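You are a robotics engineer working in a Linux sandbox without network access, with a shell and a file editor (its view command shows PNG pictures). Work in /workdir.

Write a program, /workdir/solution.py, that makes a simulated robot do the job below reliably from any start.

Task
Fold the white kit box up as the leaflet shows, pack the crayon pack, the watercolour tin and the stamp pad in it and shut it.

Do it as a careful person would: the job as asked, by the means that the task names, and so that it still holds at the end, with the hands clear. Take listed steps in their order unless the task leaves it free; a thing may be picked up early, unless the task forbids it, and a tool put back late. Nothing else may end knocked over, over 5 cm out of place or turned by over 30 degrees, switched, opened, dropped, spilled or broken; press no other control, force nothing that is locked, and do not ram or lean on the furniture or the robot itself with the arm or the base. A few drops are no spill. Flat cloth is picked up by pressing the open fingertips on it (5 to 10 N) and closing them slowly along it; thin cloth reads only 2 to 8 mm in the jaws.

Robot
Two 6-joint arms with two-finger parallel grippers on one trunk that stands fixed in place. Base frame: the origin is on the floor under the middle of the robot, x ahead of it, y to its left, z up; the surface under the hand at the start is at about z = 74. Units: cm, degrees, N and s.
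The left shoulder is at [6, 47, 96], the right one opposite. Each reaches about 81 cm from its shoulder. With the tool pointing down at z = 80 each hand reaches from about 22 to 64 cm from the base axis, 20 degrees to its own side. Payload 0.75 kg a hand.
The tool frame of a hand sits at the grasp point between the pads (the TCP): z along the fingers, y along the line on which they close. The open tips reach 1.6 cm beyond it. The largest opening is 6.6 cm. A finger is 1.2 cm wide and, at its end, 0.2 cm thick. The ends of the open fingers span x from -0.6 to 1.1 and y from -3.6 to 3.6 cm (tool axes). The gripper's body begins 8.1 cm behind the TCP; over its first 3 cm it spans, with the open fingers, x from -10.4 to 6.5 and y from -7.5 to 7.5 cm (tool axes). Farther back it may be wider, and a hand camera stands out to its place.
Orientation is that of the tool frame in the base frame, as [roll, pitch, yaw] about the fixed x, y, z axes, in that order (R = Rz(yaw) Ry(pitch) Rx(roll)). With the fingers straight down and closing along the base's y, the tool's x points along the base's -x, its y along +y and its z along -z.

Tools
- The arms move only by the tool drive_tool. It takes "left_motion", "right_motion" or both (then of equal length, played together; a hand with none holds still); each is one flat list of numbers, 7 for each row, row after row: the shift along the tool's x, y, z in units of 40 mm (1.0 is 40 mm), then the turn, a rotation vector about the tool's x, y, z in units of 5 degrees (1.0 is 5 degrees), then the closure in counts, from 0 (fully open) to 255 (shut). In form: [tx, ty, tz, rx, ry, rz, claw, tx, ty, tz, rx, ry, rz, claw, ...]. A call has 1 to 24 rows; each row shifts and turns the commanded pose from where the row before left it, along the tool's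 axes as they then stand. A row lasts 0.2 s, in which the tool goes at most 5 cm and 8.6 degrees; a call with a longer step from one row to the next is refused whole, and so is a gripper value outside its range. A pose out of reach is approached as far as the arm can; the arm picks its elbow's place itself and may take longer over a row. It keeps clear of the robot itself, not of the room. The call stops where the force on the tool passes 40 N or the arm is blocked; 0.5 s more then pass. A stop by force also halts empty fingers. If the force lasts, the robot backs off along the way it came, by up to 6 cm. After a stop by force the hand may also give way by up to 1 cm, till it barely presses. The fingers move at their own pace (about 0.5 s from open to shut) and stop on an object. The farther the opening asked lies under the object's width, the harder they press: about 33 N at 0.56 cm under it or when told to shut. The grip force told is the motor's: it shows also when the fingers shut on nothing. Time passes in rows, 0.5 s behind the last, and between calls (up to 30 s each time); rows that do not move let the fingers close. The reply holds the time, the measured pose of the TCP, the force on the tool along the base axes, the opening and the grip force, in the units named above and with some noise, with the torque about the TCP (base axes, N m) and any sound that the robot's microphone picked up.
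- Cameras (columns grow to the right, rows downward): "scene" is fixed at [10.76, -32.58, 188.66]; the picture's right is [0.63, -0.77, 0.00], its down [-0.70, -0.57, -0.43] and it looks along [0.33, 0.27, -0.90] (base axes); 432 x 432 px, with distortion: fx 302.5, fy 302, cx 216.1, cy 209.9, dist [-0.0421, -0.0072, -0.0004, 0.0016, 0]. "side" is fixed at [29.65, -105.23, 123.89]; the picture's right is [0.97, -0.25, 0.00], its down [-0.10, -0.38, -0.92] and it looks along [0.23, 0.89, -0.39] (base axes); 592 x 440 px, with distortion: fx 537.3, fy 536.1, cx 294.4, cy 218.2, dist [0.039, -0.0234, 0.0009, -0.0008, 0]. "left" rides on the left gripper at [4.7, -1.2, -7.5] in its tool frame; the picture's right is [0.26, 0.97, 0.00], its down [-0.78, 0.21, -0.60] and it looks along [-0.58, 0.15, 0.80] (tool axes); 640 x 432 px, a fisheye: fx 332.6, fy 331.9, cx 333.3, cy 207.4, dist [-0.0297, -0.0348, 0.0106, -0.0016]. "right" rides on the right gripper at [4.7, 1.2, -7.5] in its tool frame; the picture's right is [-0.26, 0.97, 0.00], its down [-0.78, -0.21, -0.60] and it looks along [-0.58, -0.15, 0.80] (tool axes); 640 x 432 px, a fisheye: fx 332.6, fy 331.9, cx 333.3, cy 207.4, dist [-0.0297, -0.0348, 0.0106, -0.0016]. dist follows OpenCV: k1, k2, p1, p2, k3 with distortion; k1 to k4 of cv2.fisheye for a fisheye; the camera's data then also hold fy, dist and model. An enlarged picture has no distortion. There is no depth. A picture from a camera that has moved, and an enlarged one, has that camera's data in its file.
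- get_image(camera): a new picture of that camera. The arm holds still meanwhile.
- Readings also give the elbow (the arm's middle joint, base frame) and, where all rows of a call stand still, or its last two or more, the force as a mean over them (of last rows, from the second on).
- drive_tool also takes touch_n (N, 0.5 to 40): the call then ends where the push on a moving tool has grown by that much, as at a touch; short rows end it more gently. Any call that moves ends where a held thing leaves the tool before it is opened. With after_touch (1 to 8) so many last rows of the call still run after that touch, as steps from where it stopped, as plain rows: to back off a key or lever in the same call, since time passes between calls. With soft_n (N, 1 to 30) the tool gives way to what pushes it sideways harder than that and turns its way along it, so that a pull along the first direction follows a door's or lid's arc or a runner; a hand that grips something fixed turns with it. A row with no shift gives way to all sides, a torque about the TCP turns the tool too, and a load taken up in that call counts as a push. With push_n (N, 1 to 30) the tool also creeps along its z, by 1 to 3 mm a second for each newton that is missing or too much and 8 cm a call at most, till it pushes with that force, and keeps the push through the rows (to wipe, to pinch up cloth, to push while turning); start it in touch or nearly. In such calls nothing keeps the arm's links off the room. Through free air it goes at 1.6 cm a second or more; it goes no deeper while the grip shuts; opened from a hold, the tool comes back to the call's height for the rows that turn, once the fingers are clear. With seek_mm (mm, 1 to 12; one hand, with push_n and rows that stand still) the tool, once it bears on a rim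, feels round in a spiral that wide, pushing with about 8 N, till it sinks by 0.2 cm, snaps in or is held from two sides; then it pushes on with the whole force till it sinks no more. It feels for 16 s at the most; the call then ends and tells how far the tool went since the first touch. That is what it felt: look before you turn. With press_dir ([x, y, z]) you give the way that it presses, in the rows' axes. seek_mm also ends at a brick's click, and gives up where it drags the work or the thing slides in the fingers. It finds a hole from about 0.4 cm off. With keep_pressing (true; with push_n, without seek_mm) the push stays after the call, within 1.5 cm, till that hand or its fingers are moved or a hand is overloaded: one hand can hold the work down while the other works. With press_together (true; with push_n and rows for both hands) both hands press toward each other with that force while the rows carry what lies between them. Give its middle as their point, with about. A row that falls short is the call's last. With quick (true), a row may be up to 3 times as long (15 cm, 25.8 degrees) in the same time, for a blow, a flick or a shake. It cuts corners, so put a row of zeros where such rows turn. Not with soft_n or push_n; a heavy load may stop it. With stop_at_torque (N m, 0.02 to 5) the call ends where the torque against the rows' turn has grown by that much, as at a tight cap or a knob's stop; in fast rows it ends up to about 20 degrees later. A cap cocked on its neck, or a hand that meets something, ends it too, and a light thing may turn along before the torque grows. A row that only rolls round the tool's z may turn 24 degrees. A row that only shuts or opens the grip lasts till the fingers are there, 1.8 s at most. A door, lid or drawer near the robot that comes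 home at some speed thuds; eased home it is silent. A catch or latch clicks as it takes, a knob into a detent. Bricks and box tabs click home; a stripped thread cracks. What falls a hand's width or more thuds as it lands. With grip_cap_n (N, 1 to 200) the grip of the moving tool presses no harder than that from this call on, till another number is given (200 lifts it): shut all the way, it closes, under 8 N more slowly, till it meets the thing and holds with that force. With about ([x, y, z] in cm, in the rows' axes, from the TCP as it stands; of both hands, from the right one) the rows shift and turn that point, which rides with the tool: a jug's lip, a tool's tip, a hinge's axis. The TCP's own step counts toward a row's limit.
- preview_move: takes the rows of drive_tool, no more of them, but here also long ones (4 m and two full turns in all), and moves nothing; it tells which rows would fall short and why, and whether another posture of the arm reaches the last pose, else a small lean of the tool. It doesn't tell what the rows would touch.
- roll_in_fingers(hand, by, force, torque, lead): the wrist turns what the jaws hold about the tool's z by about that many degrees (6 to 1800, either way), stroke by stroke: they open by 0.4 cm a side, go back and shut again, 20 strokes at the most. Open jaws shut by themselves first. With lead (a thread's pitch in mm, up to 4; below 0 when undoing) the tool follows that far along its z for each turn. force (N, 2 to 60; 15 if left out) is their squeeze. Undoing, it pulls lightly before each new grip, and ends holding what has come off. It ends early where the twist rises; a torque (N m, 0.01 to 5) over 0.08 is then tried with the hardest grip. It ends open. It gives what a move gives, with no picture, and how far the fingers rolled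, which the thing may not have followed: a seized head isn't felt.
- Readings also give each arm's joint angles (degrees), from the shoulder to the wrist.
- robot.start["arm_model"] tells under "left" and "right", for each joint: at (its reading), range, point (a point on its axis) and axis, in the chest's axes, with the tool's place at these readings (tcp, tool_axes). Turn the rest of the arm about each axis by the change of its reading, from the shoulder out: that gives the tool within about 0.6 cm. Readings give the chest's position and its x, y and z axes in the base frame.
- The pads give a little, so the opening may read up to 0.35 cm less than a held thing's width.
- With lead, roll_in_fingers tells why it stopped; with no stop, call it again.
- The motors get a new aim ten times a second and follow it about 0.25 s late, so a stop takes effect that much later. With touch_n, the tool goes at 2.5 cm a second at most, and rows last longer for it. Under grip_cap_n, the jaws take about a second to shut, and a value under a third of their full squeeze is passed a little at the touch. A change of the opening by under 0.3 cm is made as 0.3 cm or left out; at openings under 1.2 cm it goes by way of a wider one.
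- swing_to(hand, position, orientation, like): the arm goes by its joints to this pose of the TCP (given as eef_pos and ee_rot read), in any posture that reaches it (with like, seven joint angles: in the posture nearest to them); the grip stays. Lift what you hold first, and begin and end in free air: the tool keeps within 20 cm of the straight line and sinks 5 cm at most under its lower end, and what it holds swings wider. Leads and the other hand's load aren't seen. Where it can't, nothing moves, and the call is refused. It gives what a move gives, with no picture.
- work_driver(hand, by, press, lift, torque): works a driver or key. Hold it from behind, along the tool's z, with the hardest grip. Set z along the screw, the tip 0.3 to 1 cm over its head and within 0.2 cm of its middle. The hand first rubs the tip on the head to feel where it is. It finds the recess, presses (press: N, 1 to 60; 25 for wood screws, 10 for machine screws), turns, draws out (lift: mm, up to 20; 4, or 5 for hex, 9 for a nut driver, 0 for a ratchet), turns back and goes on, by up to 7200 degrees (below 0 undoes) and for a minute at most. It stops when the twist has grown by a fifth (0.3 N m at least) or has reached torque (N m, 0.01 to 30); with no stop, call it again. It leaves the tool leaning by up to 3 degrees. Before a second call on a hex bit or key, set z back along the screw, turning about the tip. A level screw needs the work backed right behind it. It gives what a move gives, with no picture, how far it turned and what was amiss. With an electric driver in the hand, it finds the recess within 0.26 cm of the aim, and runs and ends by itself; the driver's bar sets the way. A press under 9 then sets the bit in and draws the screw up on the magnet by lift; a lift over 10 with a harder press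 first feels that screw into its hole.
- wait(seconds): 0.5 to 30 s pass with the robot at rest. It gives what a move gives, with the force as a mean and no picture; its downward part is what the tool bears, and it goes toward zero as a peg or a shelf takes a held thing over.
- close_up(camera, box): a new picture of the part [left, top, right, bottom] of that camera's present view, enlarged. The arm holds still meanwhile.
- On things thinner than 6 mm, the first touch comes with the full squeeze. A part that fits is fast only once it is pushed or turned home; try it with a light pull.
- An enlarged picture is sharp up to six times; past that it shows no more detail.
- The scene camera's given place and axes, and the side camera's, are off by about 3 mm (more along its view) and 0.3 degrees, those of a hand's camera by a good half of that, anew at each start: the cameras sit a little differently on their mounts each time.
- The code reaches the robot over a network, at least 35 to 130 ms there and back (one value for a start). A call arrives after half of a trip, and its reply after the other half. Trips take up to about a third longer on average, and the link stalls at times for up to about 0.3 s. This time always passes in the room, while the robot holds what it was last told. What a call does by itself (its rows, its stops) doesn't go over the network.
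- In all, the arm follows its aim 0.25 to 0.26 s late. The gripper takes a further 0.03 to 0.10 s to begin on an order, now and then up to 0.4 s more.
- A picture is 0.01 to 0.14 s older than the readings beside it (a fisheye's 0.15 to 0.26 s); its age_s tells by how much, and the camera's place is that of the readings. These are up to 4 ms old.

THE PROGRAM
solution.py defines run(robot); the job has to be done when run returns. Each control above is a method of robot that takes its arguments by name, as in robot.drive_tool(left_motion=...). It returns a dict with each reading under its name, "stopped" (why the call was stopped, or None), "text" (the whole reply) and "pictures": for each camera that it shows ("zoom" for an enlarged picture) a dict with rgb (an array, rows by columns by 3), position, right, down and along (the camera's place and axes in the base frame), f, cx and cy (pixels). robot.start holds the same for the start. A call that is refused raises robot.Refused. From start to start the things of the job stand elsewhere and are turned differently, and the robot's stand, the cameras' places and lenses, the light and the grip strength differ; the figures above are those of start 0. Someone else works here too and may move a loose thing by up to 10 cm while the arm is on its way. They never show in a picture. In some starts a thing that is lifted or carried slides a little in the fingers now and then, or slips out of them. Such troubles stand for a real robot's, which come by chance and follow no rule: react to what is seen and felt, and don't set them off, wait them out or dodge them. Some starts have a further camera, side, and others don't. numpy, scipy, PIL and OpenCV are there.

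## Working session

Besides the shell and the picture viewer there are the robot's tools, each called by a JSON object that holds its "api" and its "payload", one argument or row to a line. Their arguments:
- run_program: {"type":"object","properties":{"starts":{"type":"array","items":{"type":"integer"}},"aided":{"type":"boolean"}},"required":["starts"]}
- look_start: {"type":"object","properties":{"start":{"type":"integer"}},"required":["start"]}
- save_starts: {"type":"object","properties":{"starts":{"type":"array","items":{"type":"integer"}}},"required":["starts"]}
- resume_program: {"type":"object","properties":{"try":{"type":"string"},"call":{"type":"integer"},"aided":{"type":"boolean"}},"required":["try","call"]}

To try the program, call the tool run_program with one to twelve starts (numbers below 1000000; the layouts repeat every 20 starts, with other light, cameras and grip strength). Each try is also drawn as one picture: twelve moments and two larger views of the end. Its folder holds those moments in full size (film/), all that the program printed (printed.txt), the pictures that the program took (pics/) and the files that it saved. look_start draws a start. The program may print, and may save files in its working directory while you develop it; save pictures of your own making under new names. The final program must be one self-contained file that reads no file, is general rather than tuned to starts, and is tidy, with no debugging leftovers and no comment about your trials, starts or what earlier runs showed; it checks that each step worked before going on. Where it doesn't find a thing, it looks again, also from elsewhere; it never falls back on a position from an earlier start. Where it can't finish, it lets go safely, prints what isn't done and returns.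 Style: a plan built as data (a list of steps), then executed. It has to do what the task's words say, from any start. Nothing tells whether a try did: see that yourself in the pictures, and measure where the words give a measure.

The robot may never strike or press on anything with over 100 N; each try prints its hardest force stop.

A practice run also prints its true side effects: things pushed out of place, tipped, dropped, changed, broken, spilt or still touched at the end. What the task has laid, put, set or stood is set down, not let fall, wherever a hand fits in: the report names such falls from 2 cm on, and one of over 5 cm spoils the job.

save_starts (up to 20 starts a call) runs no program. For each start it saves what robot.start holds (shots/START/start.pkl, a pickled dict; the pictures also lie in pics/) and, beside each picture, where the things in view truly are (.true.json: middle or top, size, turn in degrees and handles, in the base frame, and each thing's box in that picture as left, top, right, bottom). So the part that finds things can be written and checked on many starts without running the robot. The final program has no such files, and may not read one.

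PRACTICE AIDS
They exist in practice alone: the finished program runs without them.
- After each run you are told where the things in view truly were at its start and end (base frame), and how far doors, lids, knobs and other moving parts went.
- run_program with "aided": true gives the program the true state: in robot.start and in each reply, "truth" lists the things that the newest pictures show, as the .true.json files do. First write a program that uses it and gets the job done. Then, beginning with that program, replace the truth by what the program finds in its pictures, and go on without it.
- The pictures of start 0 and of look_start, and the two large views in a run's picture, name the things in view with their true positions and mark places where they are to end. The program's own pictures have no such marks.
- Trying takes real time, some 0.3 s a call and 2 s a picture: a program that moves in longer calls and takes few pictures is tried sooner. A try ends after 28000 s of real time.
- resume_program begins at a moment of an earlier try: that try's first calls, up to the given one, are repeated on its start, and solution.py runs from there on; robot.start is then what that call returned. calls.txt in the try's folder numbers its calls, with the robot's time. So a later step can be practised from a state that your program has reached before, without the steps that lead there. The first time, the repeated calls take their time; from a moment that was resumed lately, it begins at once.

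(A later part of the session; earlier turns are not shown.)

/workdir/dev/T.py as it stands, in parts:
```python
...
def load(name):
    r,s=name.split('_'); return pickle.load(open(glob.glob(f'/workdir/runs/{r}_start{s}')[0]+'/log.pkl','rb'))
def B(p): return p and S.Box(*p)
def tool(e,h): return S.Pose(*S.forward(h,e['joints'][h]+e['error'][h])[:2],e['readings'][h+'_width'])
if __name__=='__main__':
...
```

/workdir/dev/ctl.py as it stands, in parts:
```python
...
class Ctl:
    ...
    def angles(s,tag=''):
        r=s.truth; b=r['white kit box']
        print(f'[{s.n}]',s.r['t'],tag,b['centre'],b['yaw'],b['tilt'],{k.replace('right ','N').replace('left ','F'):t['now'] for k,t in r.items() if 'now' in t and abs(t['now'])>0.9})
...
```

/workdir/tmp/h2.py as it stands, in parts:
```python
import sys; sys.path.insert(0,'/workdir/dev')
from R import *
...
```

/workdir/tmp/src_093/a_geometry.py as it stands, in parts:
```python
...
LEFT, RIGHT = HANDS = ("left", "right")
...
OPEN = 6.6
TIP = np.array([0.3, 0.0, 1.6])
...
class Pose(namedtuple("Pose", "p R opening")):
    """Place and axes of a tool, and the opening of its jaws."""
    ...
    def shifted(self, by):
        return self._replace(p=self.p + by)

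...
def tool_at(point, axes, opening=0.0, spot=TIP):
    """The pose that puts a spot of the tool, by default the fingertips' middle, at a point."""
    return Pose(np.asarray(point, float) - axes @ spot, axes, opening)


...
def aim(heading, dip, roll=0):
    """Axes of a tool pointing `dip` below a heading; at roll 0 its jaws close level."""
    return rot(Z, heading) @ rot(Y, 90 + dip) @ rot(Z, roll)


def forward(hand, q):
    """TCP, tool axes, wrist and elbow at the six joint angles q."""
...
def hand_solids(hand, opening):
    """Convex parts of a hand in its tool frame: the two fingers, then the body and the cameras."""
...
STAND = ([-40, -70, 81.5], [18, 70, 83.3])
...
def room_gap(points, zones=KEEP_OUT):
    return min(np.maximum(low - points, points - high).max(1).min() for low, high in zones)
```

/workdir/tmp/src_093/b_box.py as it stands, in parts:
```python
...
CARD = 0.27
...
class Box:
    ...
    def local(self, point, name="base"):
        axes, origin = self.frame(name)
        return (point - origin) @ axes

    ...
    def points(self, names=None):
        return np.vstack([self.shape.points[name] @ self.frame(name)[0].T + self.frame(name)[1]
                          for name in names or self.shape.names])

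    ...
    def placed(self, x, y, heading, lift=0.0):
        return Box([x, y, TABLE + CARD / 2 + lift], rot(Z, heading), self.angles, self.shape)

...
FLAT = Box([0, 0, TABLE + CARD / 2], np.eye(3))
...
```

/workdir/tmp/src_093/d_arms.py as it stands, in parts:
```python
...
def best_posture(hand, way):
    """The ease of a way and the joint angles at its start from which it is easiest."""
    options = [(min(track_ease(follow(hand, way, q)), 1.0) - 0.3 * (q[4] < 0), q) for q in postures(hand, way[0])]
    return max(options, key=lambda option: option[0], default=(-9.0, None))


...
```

```bash
cd /workdir; sed -n '1,/== mark 1 /p' runs/093_start33/out.txt | cut -c1-200 | grep -v "TXT"; grep -l "meet the robot" runs/09[0-3]_start*/out.txt; ls -d runs/09[0-3]_start* | wc -l
```

```text
[5] 4s <lambda>: [39.9 -0.3 74.1] th 28 up [ 0. -0.] 
== mark 0 call 5 t 4
== crease the inner wall as a handle
[9] 11s approach: [39.9 -0.3 74.1] th 28 up [ 0. -0.] flap=-4
[17] 20s approach: [39.9 -0.3 74.2] th 28 up [ 0. -0.] flap=-0 | L [ 1.9 14.   0.1] e[-0. -0. -0.] F[ 2 -6 20] w0.0
[25] 26s drag: [38.1 -3.2 74.1] th 27 up [0. 0.]  | L [ 1.9 14.   0. ] e[ 1.2  0.5 -0.1] F[ 8 11 21] w0.0 | R [ -3.  -28.4   0.2] e[0.  0.1 0. ] F[10 -1  0] w0.0
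[29] 28s drag: [37.2 -4.4 74.1] th 26 up [ 0. -0.]  | L [ 1.9 14.   0.1] e[ 1.2  0.4 -0.1] F[ 7 10 22] w0.0 | R [ -4.3 -28.5   0.2] e[-0. -0. -0.] F[ 9 -1 -1] w0.0
[34] 31s approach: [37.2 -4.5 74.1] th 26 up [ 0. -0.]  | L [ 1.9 14.   0.1] e[ 1.2  0.4 -0.1] F[ 8  9 22] w0.0
[42] 36s drag: [37.  -4.6 74.1] th 26 up [ 0. -0.]  | L [ 1.9 14.  -0. ] e[ 1.   0.2 -0.1] F[ 6 -6 15] w0.0 | R [ -0.8 -27.9   0.2] e[ 0.1 -0.1 -0. ] F[11 -2 -1] w0.0
[46] 37s drag: [36.6 -4.5 74.2] th 26 up [0. 0.]  | L [ 1.9 14.   0.1] e[ 0.7  0.3 -0.1] F[ 3 -9  9] w0.0 | R [ -1.1 -27.7   0.1] e[ 0.   0.  -0.1] F[10 -1  0] w0.0
[50] 39s make_handle: [36.5 -4.5 74.2] th 26 up [0. 0.] near=-2 | R [ -1.2 -27.7   0.1] e[-0.1  0.  -0.1] F[ 9 -2 -2] w0.0
[54] 44s make_handle: [36.5 -4.5 74.2] th 25 up [-0.  0.]  | R [ -1.2 -27.7   0.2] e[-0.2  0.1 -0. ] F[ 6 -1 -3] w0.0
crease the inner wall as a handle: a pose is out of reach
[70] 65s <lambda>: [37.5 -7.5 74.2] th 28 up [0. 0.] near=-0 ## off [-0.7  0.6 -0.1] 0d 
[74] 71s approach: [37.5 -7.5 74.2] th 28 up [-0.  0.] flap=-3 ## off [-0.7  0.5 -0.1] 0d 
[82] 80s approach: [37.5 -7.5 74.2] th 28 up [ 0. -0.] flap=0 FBE=-1 | L [ 1.9 14.1  0. ] e[-0.1  0.  -0. ] F[ 1 -8 21] w0.0
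[90] 86s drag: [36.7 -4.9 74.2] th 26 up [ 0. -0.]  | L [ 2.1 14.4  0.1] e[-0.4  0.1  0. ] F[ -2 -10   6] w0.0 | R [ -0.5 -27.9   0.1] e[ 0.  -0.3 -0. ] F[ 9 -4  0] w0.0
[94] 87s drag: [36.7 -4.6 74.2] th 25 up [ 0. -0.]  | L [ 2.  14.4  0.1] e[-0.6  0.1 -0. ] F[-4 -8  7] w0.0 | R [ -0.6 -27.8   0.1] e[ 0.  -0.2  0. ] F[10 -3  0] w0.0 ## off [-0.7  0.5 -0. ] 0d 
[98] 89s make_handle: [36.7 -4.5 74.2] th 25 up [0. 0.]  | R [ -0.6 -27.9   0.2] e[-0.  -0.2  0. ] F[ 8 -2 -1] w0.0
[102] 93s make_handle: [36.6 -4.5 74.2] th 25 up [-0.  0.] far=-2 | R [ -0.6 -27.8   0.2] e[-0.1 -0.1 -0. ] F[ 6 -1 -1] w0.0
[114] 109s make_handle: [37.3 -6.9 75.3] th 27 up [-0.  6.] front=8 top=8 inner=8 back=3 lid=3 flap=-3 far=0 FBE=3 | L [-7.3 18.3  2.5] e[ 0.2 -0.4  0.5] F[-1  0  2] w0.22 ## off [-0.8  0.6 -0.2] 1d 
crease the inner wall as a handle: the left hand does not hold the inner panel
letting go: a way is beyond the left arm's joints
[125] 129s <lambda>: [41.6 -5.5 74.2] th 14 up [0. 0.] front=-0 top=-0 inner=0 back=0 lid=-0 flap=0 FBE=1 ## off [-0.8  0.6 -0.1] 0d top+14 inner-10
[129] 136s approach: [41.6 -5.5 74.2] th 14 up [0. 0.] flap=-3 ## off [-0.8  0.7 -0.1] 0d top+14 inner-10
[137] 145s approach: [41.6 -5.6 74.2] th 14 up [ 0. -0.] flap=0 | L [ 1.8 14.1  0.1] e[-0.2  0.1 -0. ] F[ 0  0 25] w0.0 ## off [-0.8  0.7 -0. ] 0d top+14 inner-10
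[145] 151s drag: [38.3 -4.6 74.2] th 21 up [ 0. -0.]  | L [ 0.8 14.6  0.1] e[ 0.6  0.2 -0. ] F[ 5 -8  7] w0.0 | R [ -0.  -28.1  -0. ] e[-0.1 -0.5 -0. ] F[-10  -4  16] w0.0 ## off [-0.8  0.6 -0. ] 0d t
[149] 152s drag: [37.  -4.5 74.2] th 24 up [-0.  0.]  | L [ 0.4 14.8  0.1] e[ 0.6  0.3 -0. ] F[ 5 -7  8] w0.0 | R [ -0.  -28.    0.1] e[-0.1 -0.5 -0. ] F[-10  -4  12] w0.0 ## off [-0.8  0.6 -0. ] 0d t
[153] 154s make_handle: [37.  -4.5 74.2] th 24 up [0. 0.]  | R [ -0.  -28.    0.1] e[-0.1 -0.5 -0. ] F[-10  -4  13] w0.0 ## off [-0.8  0.6 -0. ] 1d top+14 inner-10
[157] 158s make_handle: [37.  -4.4 74.2] th 24 up [-0.  0.]  | R [ -0.  -28.    0.2] e[-0.  -0.4 -0. ] F[-8 -4 12] w0.0 ## off [-0.8  0.6 -0. ] 1d top+14 inner-10
[167] 172s make_handle: [36.3 -4.2 75.3] th 25 up [-0.  6.] front=9 top=11 inner=12 back=3 lid=3 FBE=3 | L [-7.3 15.7  2.2] e[ 0.2  0.1 -0.1] F[ 0 -1  2] w0.19 ## off [-0.8  0.6 -0.3] 0d 
[175] 185s carry_out: [39.9 -2.8 74.2] th 9 up [ 0. -0.] front=1 top=4 inner=52 back=-0 lid=1 NBE=0 FBE=0 ## off [-0.9  0.7 -0.1] 1d 
== mark 1 call 175 t 185
runs/090_start13/out.txt
runs/093_start21/out.txt
runs/093_start33/out.txt
30
```

```bash
cd /workdir; for s in 26 29 28; do python3 dev/T.py 093_$s 7 'front,top,inner,near,far' | cut -c1-120 | awk 'NR<3 || $2!="appr"' | head -42; grep "~.* jaws" runs/093_start$s/out.txt | head -2 | cut -c1-140; done
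```

```text
## 093_26 front top inner near far
311 appr 40 4 40 78 78 | R-0.0 -0.4 0.7
318 rock 69 12 90 79 79 | L6.4 6.5 6.6 R-0.1 -0.4 0.6
324 rock 84 12 92 83 83 | L6.0 5.8 5.9 R0.1 -0.5 0.5
330 rock 80 12 95 84 84 | L6.1 6.3 6.0 R-0.1 -0.4 0.6
336 rock 83 12 97 86 86 | L6.0 5.5 5.8 R-0.1 -0.5 0.5
342 rock 74 12 108 90(82) 90 | L5.9 6.3 5.6 R-0.1 -0.4 0.6
355 stra 76 12 109 90(81) 90 | L5.9 6.1 5.6 R-5.3 8.4 6.3 w4.9
388 <lam 52 12(5) 78(85) 80 81 |
408 rock 64 14 95 82 82 | L5.9 6.0 6.4 R0.4 -0.4 0.5
414 rock 71 16(8) 104 91(82) 90 | L5.6 5.7 5.4 R0.3 -0.4 0.5
420 rock 72 16(8) 104 91(83) 91 | L5.7 5.0 5.3 R0.4 -0.3 0.6
433 stra 79 16(8) 108 91(82) 91 | L5.5 4.8 4.8 R-5.6 8.5 5.7 w4.9
444 stra 80 15(8) 111 90(81) 90 | L5.6 3.5 3.8 R-5.7 8.7 6.1 w4.9
466 pres 90 58 122 88 88 | R-5.3 8.0 2.1 w0.8
497 roll 90 80(70) 99(110) 88 89 |
500 carr 90 80 99 89 89 |
  ~374 jaws 90 32 129 88 88 90 90 d[-0.5 -0.3]  R -5.2 7.7 3.3 w1.5 F2
  ~462 jaws 90 52 123 88 88 90 90 d[-0.5 -0.7]  L 5.6 4.2 5.8 w0.0 F-5 R -5.5 7.8 2.1 w1.1 F5
## 093_29 front top inner near far
327 appr 38 4 38 78 78 | R-0.4 -0.7 0.4
334 rock 72 12 90 79 79 | L5.9 5.9 6.7 R-0.4 -0.7 0.3
340 rock 87 12 92 84 84 | L5.6 5.3 5.8 R-0.3 -0.7 0.3
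346 rock 81 12 98 85 85 | L5.7 5.7 5.9 R-0.4 -0.7 0.3
352 rock 75 12 107 88(79) 88 | L5.6 5.9 6.1 R-0.4 -0.7 0.4
358 rock 77 12 111 90(80) 90 | L5.5 5.3 5.2 R-0.3 -0.7 0.4
371 stra 82 11 116 90(79) 90 | L5.5 2.8 3.3 R-5.8 8.4 6.0 w4.8
404 <lam 52 12 76(85) 79 81 |
417 take 52 12 76(85) 80 80 | L9.8 0.2 3.0 w0.2
426 brin 52 12 76(85) 80 80 |
446 rock 65 14 95 82 82 | L5.7 5.8 6.5 R-0.4 -1.0 0.4
452 rock 70 16(8) 104(112) 90(79) 91 | L5.3 5.3 5.5 R-0.2 -0.9 0.3
458 rock 71 16(8) 104(111) 90(78) 91 | L5.3 4.7 5.3 R-0.2 -1.1 0.3
470 stra 77 16(8) 107 91(78) 91 | L5.2 4.7 5.1
495 pres 91 53 124 88 88 | R-5.5 7.7 3.3 w0.9
527 roll 90 79(70) 100(121) 89 88 |
530 carr 90 79 100 89 89 |
  ~390 jaws 90 29 127 87 87 90 90 d[ 0.1 -0.1]  R -5.7 7.4 4.0 w1.4 F5
  ~491 jaws 90 43 125 87 87 90 90 d[-0.1  0. ]  R -5.5 7.5 3.5 w1.2 F6
## 093_28 front top inner near far
287 appr 41 4 36 80 78 | R-0.2 -0.9 0.2
294 rock 84 12 92 80 80 | L5.6 6.1 6.4 R-0.2 -0.9 0.2
300 rock 86 12 101 83 83 | L5.7 6.2 6.3 R-0.2 -0.9 0.2
306 rock 87 12 108 84 84 | L5.5 6.5 6.1 R-0.2 -0.8 0.2
311 push 49 4 62 81 80 | L6.0 11.7 9.8 R-0.2 -0.9 0.2
322 rock 85 9 101 82 85 | L5.6 5.7 6.1 R-0.2 -0.9 0.2
328 rock 87 11 114(105) 85 85 | L5.5 6.2 5.8 R-0.2 -0.9 0.2
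334 rock 87 12 114(104) 86 86 | L5.4 6.2 5.8 R-0.2 -0.9 0.2
340 rock 86 12 114(105) 86 86 | L5.4 6.6 6.0 R-0.2 -0.8 0.2
345 push 49 4 68 81 80 | R-0.2 -0.9 0.2
356 rock 86 8 100 82 85 | L5.7 5.7 6.2 R-0.2 -0.8 0.2
362 rock 88 11 114 84 84 | L5.6 6.0 5.8 R-0.2 -0.8 0.2
368 rock 87 12 114 85 85 | L5.4 6.0 5.9 R-0.2 -0.9 0.2
374 rock 86 12 114 86 86 | L5.4 6.3 5.9 R-0.2 -0.8 0.2
380 rock 86 12 114 86 86 | L5.2 6.8 6.1 R-0.2 -0.8 0.2
385 push 50 4 68 81 80 | R-0.2 -0.9 0.2
396 rock 86 8 100 81 86 | L5.5 5.6 6.2 R-0.2 -0.8 0.2
402 rock 88 11 114 84 84 | L5.5 6.2 5.6 R-0.2 -0.8 0.2
408 rock 88 12 113 85 85 | L5.3 6.0 6.0 R-0.2 -0.9 0.2
414 rock 87 12 113 85 85 | L5.3 6.4 6.0 R-0.2 -0.8 0.2
419 push 50 4 68 81 80 | R-0.2 -0.9 0.2
434 <lam 50 4 68 81 79 |
454 rock 83 8 100 84 85 | L5.7 5.7 6.3 R-0.1 -1.3 0.2
460 rock 80 9 110 87 89 | L5.6 6.2 6.1 R-0.1 -1.3 0.2
466 rock 82 11 117(109) 90 90 | L5.5 5.4 5.3 R-0.1 -1.3 0.2
479 stra 83 11 118 90 90 | L5.5 5.4 5.0
504 pres 90 41(52) 127(117) 89 89 | R-5.2 7.4 3.6 w1.2
542 roll 90 79(70) 100(119) 88 89 |
546 carr 90 79 100 89 89 |
  ~499 jaws 90 36 129 89 89 90 90 d[-0.3  0.1]  R -5.2 7.4 3.5 w1.3 F5
  ~726 jaws moved [0.1 0.  0. ] e [0.3 0.  0.2] z 75.2 w4.97 [ 2.  1. 13.]
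```

```bash
cd /workdir; cat > tmp/r1.py <<'E'
import sys,glob,os; sys.path.insert(0,'/workdir/dev')
from T import *
for d in sorted(glob.glob('/workdir/runs/09[0-9]_start*')):
    name=os.path.basename(d).replace('start','')
    if len(sys.argv)>1 and name[:3] not in sys.argv[1:]: continue
    out=''
    for e in load(name):
        if e['step']!=7 or e['caller']=='find': continue
        t=B(e['true']) or B(e['found']); c=e['caller'][:4]; v=t.local(tool(e,'left').tip)[1]
        if c=='rock': out+=f" {t.angles['front']:.0f}/{max(t.angles['near'],t.angles['far']):.0f}@{v:.1f}"
        elif c=='push': out+=' |'
        elif c=='stra': out+=f" S{t.angles['front']:.0f}"
        elif c=='<lam': out+=' ||'
        elif c=='pres': out+=f" P{t.angles['top']:.0f}"
    print(name,out)
E
python3 tmp/r1.py
```

```text
090_10  76/79@5.4 90/81@4.7 85/83@5.5 85/84@5.7 84/84@6.1 | 72/82@5.5 79/90@4.9 S81 P46
090_13  82/80@6.1 85/81@6.5 85/83@6.9 | 83/83@6.2 82/86@6.4 84/88@6.7 S83 P35
090_15  82/80@5.7 85/82@5.7 86/84@6.0 86/84@6.5 | 71/82@5.5 79/90@4.5 S82 P56
090_16  88/80@5.6 85/82@5.7 85/83@6.1 | 74/82@5.4 81/90@4.9 S82 P58
090_9  75/78@6.1 89/82@5.5 84/82@6.0 83/84@6.3 82/84@6.7 | 70/82@6.1 76/90@5.4 S79 P59
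091_0  77/80@5.9 89/83@5.2 89/84@5.6 88/85@6.0 87/82@6.7 | 71/82@5.9 77/90@5.3 S80 P56
091_1  89/80@5.7 89/82@6.1 89/83@6.3 | 84/84@5.4 80/86@5.8 82/89@6.1 S82 P58
091_10  79/79@5.5 91/81@4.8 90/82@5.4 88/82@5.9 | 76/81@5.3 86/84@4.5 81/88@5.2 S83 P57
091_2  72/80@6.3 84/82@5.9 82/83@6.2 82/84@6.7 81/85@7.2 | 71/82@6.3 76/90@5.7 S77 || 63/83@6.4 68/91@5.7 S70 || 64/83@6.5 69/90@5.9 S71 || 62/82@6.5 69/91@5.9 S71 ||
091_3  73/81@5.7 86/83@5.0 86/85@5.5 85/86@6.0 85/82@6.5 | 67/83@5.8 70/90@5.0 S73 P58
091_4  72/80@5.3 85/84@4.8 80/88@5.3 83/90@4.5 S83 P34
091_5  74/80@5.9 85/84@5.1 76/86@5.9 80/90@4.9 S83 P43
091_6  85/82@6.3 87/86@6.4 88/85@6.8 | 71/83@5.8 78/90@5.6 S82 P57
092_2  74/80@6.2 87/82@5.6 86/84@6.2 86/84@6.6 84/84@7.0 | 70/82@6.4 76/90@5.6 S79 P56
092_27  90/80@5.5 87/82@5.8 88/84@6.0 | 73/82@5.2 80/90@4.9 S80 P31
092_28  89/82@5.9 89/83@6.0 89/84@6.2 88/84@6.6 | 83/84@5.6 82/90@6.2 S83 P43
092_31  71/80@5.9 76/80@5.4 85/84@5.1 78/88@5.4 81/90@4.5 S83 P56
092_32  88/80@5.6 89/82@5.9 89/83@6.0 89/83@6.0 87/84@6.6 | 74/82@5.4 80/90@4.8 82/90@5.2 S83 P54
092_34  68/80@6.8 81/84@6.0 75/86@6.7 71/90@5.9 72/90@5.6 74/90@5.1 S79 P59
092_35  78/81@5.9 91/82@5.2 86/84@5.7 86/85@6.1 86/86@6.2 83/84@6.7 | 69/82@5.7 75/90@4.6 S82 P48
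092_37  84/82@5.8 87/84@6.0 87/85@6.1 86/86@6.4 | 83/84@5.5 78/90@6.0 S81 P55
092_38  67/80@6.5 80/83@5.9 85/87@5.4 73/90@6.1 S75 P57
093_21  84/82@5.8 84/83@6.1 84/84@6.5 | 82/83@5.6 78/85@6.1 82/90@5.3 S83 P59
093_24  81/80@5.9 82/81@6.2 82/82@6.6 | 80/83@5.7 79/85@5.9 83/90@5.5 S83 P58
093_26  69/79@6.5 84/83@5.8 80/84@6.3 83/86@5.5 74/90@6.3 S76 || 64/82@6.0 71/91@5.7 72/91@5.0 S79 S80 P58
093_27  78/80@5.7 89/84@4.8 89/83@5.5 89/83@5.7 88/84@6.0 | 72/82@5.4 79/90@4.9 S81 P39
093_28  84/80@6.1 86/83@6.2 87/84@6.5 | 85/85@5.7 87/85@6.2 87/86@6.2 86/86@6.6 | 86/85@5.7 88/84@6.0 87/85@6.0 86/86@6.3 86/86@6.8 | 86/86@5.6 88/84@6.2 88/85@6.0 87/85@6.4 | || 83/85@5.7 80/89@6.2 82/90@5.4 S83 P41
093_29  72/79@5.9 87/84@5.3 81/85@5.7 75/88@5.9 77/90@5.3 S82 || 65/82@5.8 70/91@5.3 71/91@4.7 S77 P53
093_32  83/80@5.6 82/81@5.9 82/82@6.2 | 84/82@5.5 86/86@5.4 87/86@5.7 86/86@5.7 85/87@6.2 | 70/82@5.4 76/90@4.7 S81 P56
093_33  74/80@6.4 86/81@5.8 81/83@6.3 81/84@6.8 78/84@7.4 78/85@6.4 82/90@6.1 S83 P58
```

```bash
cd /workdir; cat > tmp/m1.py <<'E'
import sys,glob,os; sys.path.insert(0,'/workdir/dev')
from T import *
from sol import * 
E
cat > tmp/m1.py <<'E'
import sys,glob,os; sys.path.insert(0,'/workdir/dev')
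from T import *
globals().update({k:v for k,v in vars(S).items() if not k.startswith('__') and k not in('load','B','tool')})
def gaps(box,err,axes):
    lower=TIP+Y*OPEN/2; out=[]
    o=tool_at(box(-7.2,19.1,-CARD/2)+Y*1.5,axes,OPEN,lower)
    for by in ([0,0,-1.5],[0,-3,-1.5],[0,-4.2,1]):
        p=o.shifted(by); q=best_posture(LEFT,[p])[1]; r=Pose(*forward(LEFT,q-err)[:2],OPEN)
        g=[room_gap(s.points@r.R.T+r.p,[STAND]) for s in hand_solids(LEFT,6.5)]
        out.append((round(min(g),1),int(np.argmin(g))))
    return out,q
for d in sorted(glob.glob('/workdir/runs/09[0-9]_start*')):
    name=os.path.basename(d).replace('start',''); E=[e for e in load(name) if e['step']==0 and e['caller']=='make_handle']; e=E[1]; box=B(e['found'])
    hit='meet the robot' in open(d+'/out.txt').read()
    print(name,'HIT' if hit else '   ',np.round(box.place,1),*(gaps(box,e['error'][LEFT],aim(*a))[0][1] for a in ((-100,55,-120),(-106,55,-120),(-112,55,-120),(-100,55,-114),(-100,55,-126),(-100,61,-120),(-100,49,-120))), e['readings']['chest position'])
E
python3 tmp/m1.py | sed 's/np.float64//g'
```

```text
090_10     [36.  -4.  25.3] ((-0.5), 5) ((-0.4), 5) ((-0.4), 5) ((-0.8), 5) ((-0.1), 5) ((-0.5), 5) ((-0.4), 5) [-0.03, -0.01, 96.01]
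090_13 HIT [36.  -4.1 25.9] ((-0.8), 5) ((-0.8), 5) ((-0.7), 5) ((-0.8), 5) ((-0.5), 5) ((-0.7), 5) ((-0.9), 5) [0.0, 0.01, 96.01]
090_15     [36.1 -3.9 25.3] ((0.4), 5) ((0.5), 5) ((0.6), 5) ((0.1), 5) ((1.0), 5) ((0.3), 5) ((0.7), 5) [-0.01, 0.0, 95.97]
090_16     [36.1 -4.  24.8] ((1.9), 5) ((1.9), 5) ((2.0), 5) ((1.3), 5) ((1.9), 0) ((1.6), 5) ((2.2), 5) [-0.02, 0.0, 96.0]
090_9     [36.3 -3.9 24.2] ((0.5), 5) ((0.5), 5) ((0.6), 5) ((0.2), 5) ((1.1), 5) ((0.4), 5) ((0.7), 5) [-0.03, -0.01, 96.0]
091_0     [36.1 -3.8 24.8] ((0.9), 5) ((1.0), 5) ((1.1), 5) ((0.4), 5) ((1.6), 5) ((0.7), 5) ((1.2), 5) [-0.01, 0.03, 96.0]
091_1     [36.  -3.9 24.8] ((-0.2), 5) ((-0.1), 5) ((-0.2), 5) ((-0.5), 5) ((0.1), 5) ((-0.4), 5) ((-0.1), 5) [0.0, 0.01, 96.0]
091_10     [36.1 -3.9 24.9] ((-0.5), 5) ((-0.5), 5) ((-0.5), 5) ((-0.7), 5) ((-0.2), 5) ((-0.6), 5) ((-0.5), 5) [-0.02, -0.01, 96.01]
091_2     [36.3 -3.9 24.3] ((1.7), 5) ((1.7), 5) ((1.8), 5) ((1.1), 5) ((1.9), 0) ((1.4), 5) ((1.9), 5) [-0.02, 0.01, 96.01]
091_3     [36.  -3.9 25.4] ((-0.5), 5) ((-0.5), 5) ((-0.4), 5) ((-0.7), 5) ((-0.2), 5) ((-0.5), 5) ((-0.6), 5) [0.01, -0.02, 96.0]
091_4     [36.  -4.1 24.9] ((0.0), 5) ((0.0), 5) ((0.0), 5) ((-0.2), 5) ((0.3), 5) ((-0.0), 5) ((-0.0), 5) [0.0, -0.01, 96.01]
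091_5     [36.2 -3.8 24.9] ((0.8), 5) ((0.9), 5) ((1.0), 5) ((0.3), 5) ((1.4), 5) ((0.6), 5) ((1.0), 5) [-0.03, 0.0, 96.0]
091_6     [36.  -4.1 25.4] ((-0.4), 5) ((-0.3), 5) ((-0.1), 5) ((-0.9), 5) ((0.2), 5) ((-0.5), 5) ((-0.3), 5) [-0.03, 0.01, 96.01]
092_2     [36.2 -3.9 24.2] ((1.5), 5) ((1.6), 5) ((1.6), 5) ((0.9), 5) ((2.1), 0) ((1.3), 5) ((1.8), 5) [-0.01, 0.02, 96.0]
092_27     [36.3 -3.9 24.3] ((1.1), 5) ((1.1), 5) ((1.2), 5) ((0.5), 5) ((1.7), 5) ((0.9), 5) ((1.2), 5) [-0.01, 0.02, 96.0]
092_28     [36.2 -4.  24.9] ((-0.2), 5) ((-0.2), 5) ((-0.0), 5) ((-0.4), 5) ((0.3), 5) ((-0.2), 5) ((-0.1), 5) [-0.02, 0.02, 96.0]
092_31     [36.1 -4.  24.9] ((0.1), 5) ((0.1), 5) ((0.2), 5) ((-0.1), 5) ((0.4), 5) ((0.0), 5) ((0.0), 5) [-0.01, 0.0, 96.0]
092_32     [36.  -3.8 25.1] ((0.1), 5) ((0.2), 5) ((0.4), 5) ((-0.4), 5) ((0.7), 5) ((-0.0), 5) ((0.2), 5) [-0.01, -0.01, 96.01]
092_34     [36.1 -4.  24.9] ((1.1), 5) ((1.1), 5) ((1.2), 5) ((0.5), 5) ((1.7), 5) ((0.8), 5) ((1.3), 5) [-0.03, 0.02, 95.99]
092_35     [36.  -4.  25.4] ((0.4), 5) ((0.4), 5) ((0.5), 5) ((0.2), 5) ((0.9), 5) ((0.3), 5) ((0.6), 5) [-0.01, -0.0, 96.02]
092_37     [36.2 -3.8 24.4] ((1.1), 5) ((1.2), 5) ((1.3), 5) ((0.5), 5) ((1.7), 5) ((0.9), 5) ((1.3), 5) [-0.01, -0.01, 95.99]
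092_38     [36.4 -4.  24.4] ((0.8), 5) ((0.9), 5) ((1.0), 5) ((0.2), 5) ((1.4), 5) ((0.6), 5) ((1.0), 5) [-0.01, 0.03, 95.99]
093_21 HIT [35.8 -3.8 25. ] ((-0.2), 5) ((-0.2), 5) ((-0.2), 5) ((-0.4), 5) ((-0.0), 5) ((-0.3), 5) ((-0.2), 5) [0.0, 0.02, 96.0]
093_24     [36.1 -4.  24.7] ((0.2), 5) ((0.3), 5) ((0.4), 5) ((-0.2), 5) ((0.7), 5) ((0.0), 5) ((0.4), 5) [0.01, 0.01, 96.01]
093_26     [36.  -4.2 25.6] ((-0.3), 5) ((-0.3), 5) ((-0.3), 5) ((-0.5), 5) ((-0.1), 5) ((-0.2), 5) ((-0.4), 5) [-0.03, 0.02, 95.99]
093_27     [36.2 -3.9 24.4] ((0.9), 5) ((1.0), 5) ((1.1), 5) ((0.4), 5) ((1.6), 5) ((0.8), 5) ((1.1), 5) [-0.0, 0.0, 96.0]
093_28     [36.2 -4.  24.9] ((-0.2), 5) ((-0.2), 5) ((-0.1), 5) ((-0.4), 5) ((0.2), 5) ((-0.2), 5) ((-0.2), 5) [-0.02, 0.02, 96.0]
093_29     [36.1 -4.  24.9] ((0.3), 5) ((0.4), 5) ((0.5), 5) ((-0.0), 5) ((0.9), 5) ((0.2), 5) ((0.5), 5) [-0.01, 0.02, 96.0]
093_32     [36.2 -3.9 24.4] ((0.4), 5) ((0.5), 5) ((0.7), 5) ((-0.1), 5) ((1.0), 5) ((0.3), 5) ((0.5), 5) [-0.02, 0.0, 96.01]
093_33 HIT [35.8 -4.1 26. ] ((-0.6), 5) ((-0.4), 5) ((-0.4), 5) ((-0.7), 5) ((-0.2), 5) ((-0.4), 5) ((-0.6), 5) [0.0, 0.01, 96.01]
```

```bash
cd /workdir; cat > tmp/m2.py <<'E'
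import sys,glob,os; sys.path.insert(0,'/workdir/dev')
from T import *
globals().update({k:v for k,v in vars(S).items() if not k.startswith('__') and k not in('load','B','tool')})
box=FLAT.placed(36,-4,25); lower=TIP+Y*OPEN/2
for a in ((-100,55,-120),(-100,55,-128),(-100,55,-135),(-110,55,-128),(-100,45,-120),(-100,65,-120),(-100,75,-120),(-100,35,-120)):
    axes=aim(*a); o=tool_at(box(-7.2,19.1,-CARD/2)+Y*1.5,axes,OPEN,lower).shifted([0,-3,-1.5])
    P=[s.points@o.R.T+o.p for s in hand_solids(LEFT,6.5)]; F=np.vstack(P[:2]); low=F[F[:,2]<74.2]
    print(a,'cam x',P[5][:,0].min().round(1),'z',P[5][:,2].min().round(1),P[5][:,2].max().round(1),'gaps',[round(room_gap(p,[STAND]),1) for p in P],'finger below table max x',low[:,0].max().round(1),'tips',(o.p+o.R@lower).round(1),(o.p+o.R@(TIP-Y*3.3)).round(1))
E
python3 tmp/m2.py | sed 's/np.float64//g'
```

```text
(-100, 55, -120) cam x 17.9 z 82.4 86.2 gaps [(1.7), (4.0), (1.8), (2.0), (11.0), (-0.1)] finger below table max x 23.4 tips [21.4  8.8 72.5] [23.8  3.6 75.8]
(-100, 55, -128) cam x 18.7 z 82.5 86.4 gaps [(1.6), (5.1), (1.3), (2.3), (10.8), (0.7)] finger below table max x 23.1 tips [21.4  8.8 72.5] [24.7  3.9 75.5]
(-100, 55, -135) cam x 19.4 z 82.5 86.4 gaps [(1.8), (5.9), (1.1), (2.5), (10.5), (1.4)] finger below table max x 23.3 tips [21.4  8.8 72.5] [25.3  4.2 75.2]
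(-110, 55, -128) cam x 18.8 z 82.5 86.4 gaps [(2.1), (4.6), (2.7), (3.3), (12.1), (0.8)] finger below table max x 23.8 tips [21.4  8.8 72.5] [23.8  3.4 75.5]
(-100, 45, -120) cam x 18.2 z 82.1 86.0 gaps [(2.5), (4.3), (2.5), (2.4), (11.3), (0.2)] finger below table max x 23.9 tips [21.4  8.8 72.5] [24.   4.2 76.5]
(-100, 65, -120) cam x 17.6 z 82.5 86.0 gaps [(1.3), (3.7), (1.4), (1.7), (10.8), (-0.3)] finger below table max x 23.0 tips [21.4  8.8 72.5] [23.8  3.1 74.9]
(-100, 75, -120) cam x 17.3 z 82.2 85.4 gaps [(1.0), (3.5), (1.2), (1.4), (10.5), (-0.7)] finger below table max x 24.2 tips [21.4  8.8 72.5] [23.7  2.8 74. ]
(-100, 35, -120) cam x 18.5 z 81.4 85.4 gaps [(3.1), (4.6), (3.2), (2.6), (11.4), (0.5)] finger below table max x 25.2 tips [21.4  8.8 72.5] [24.1  5.  77.2]
```

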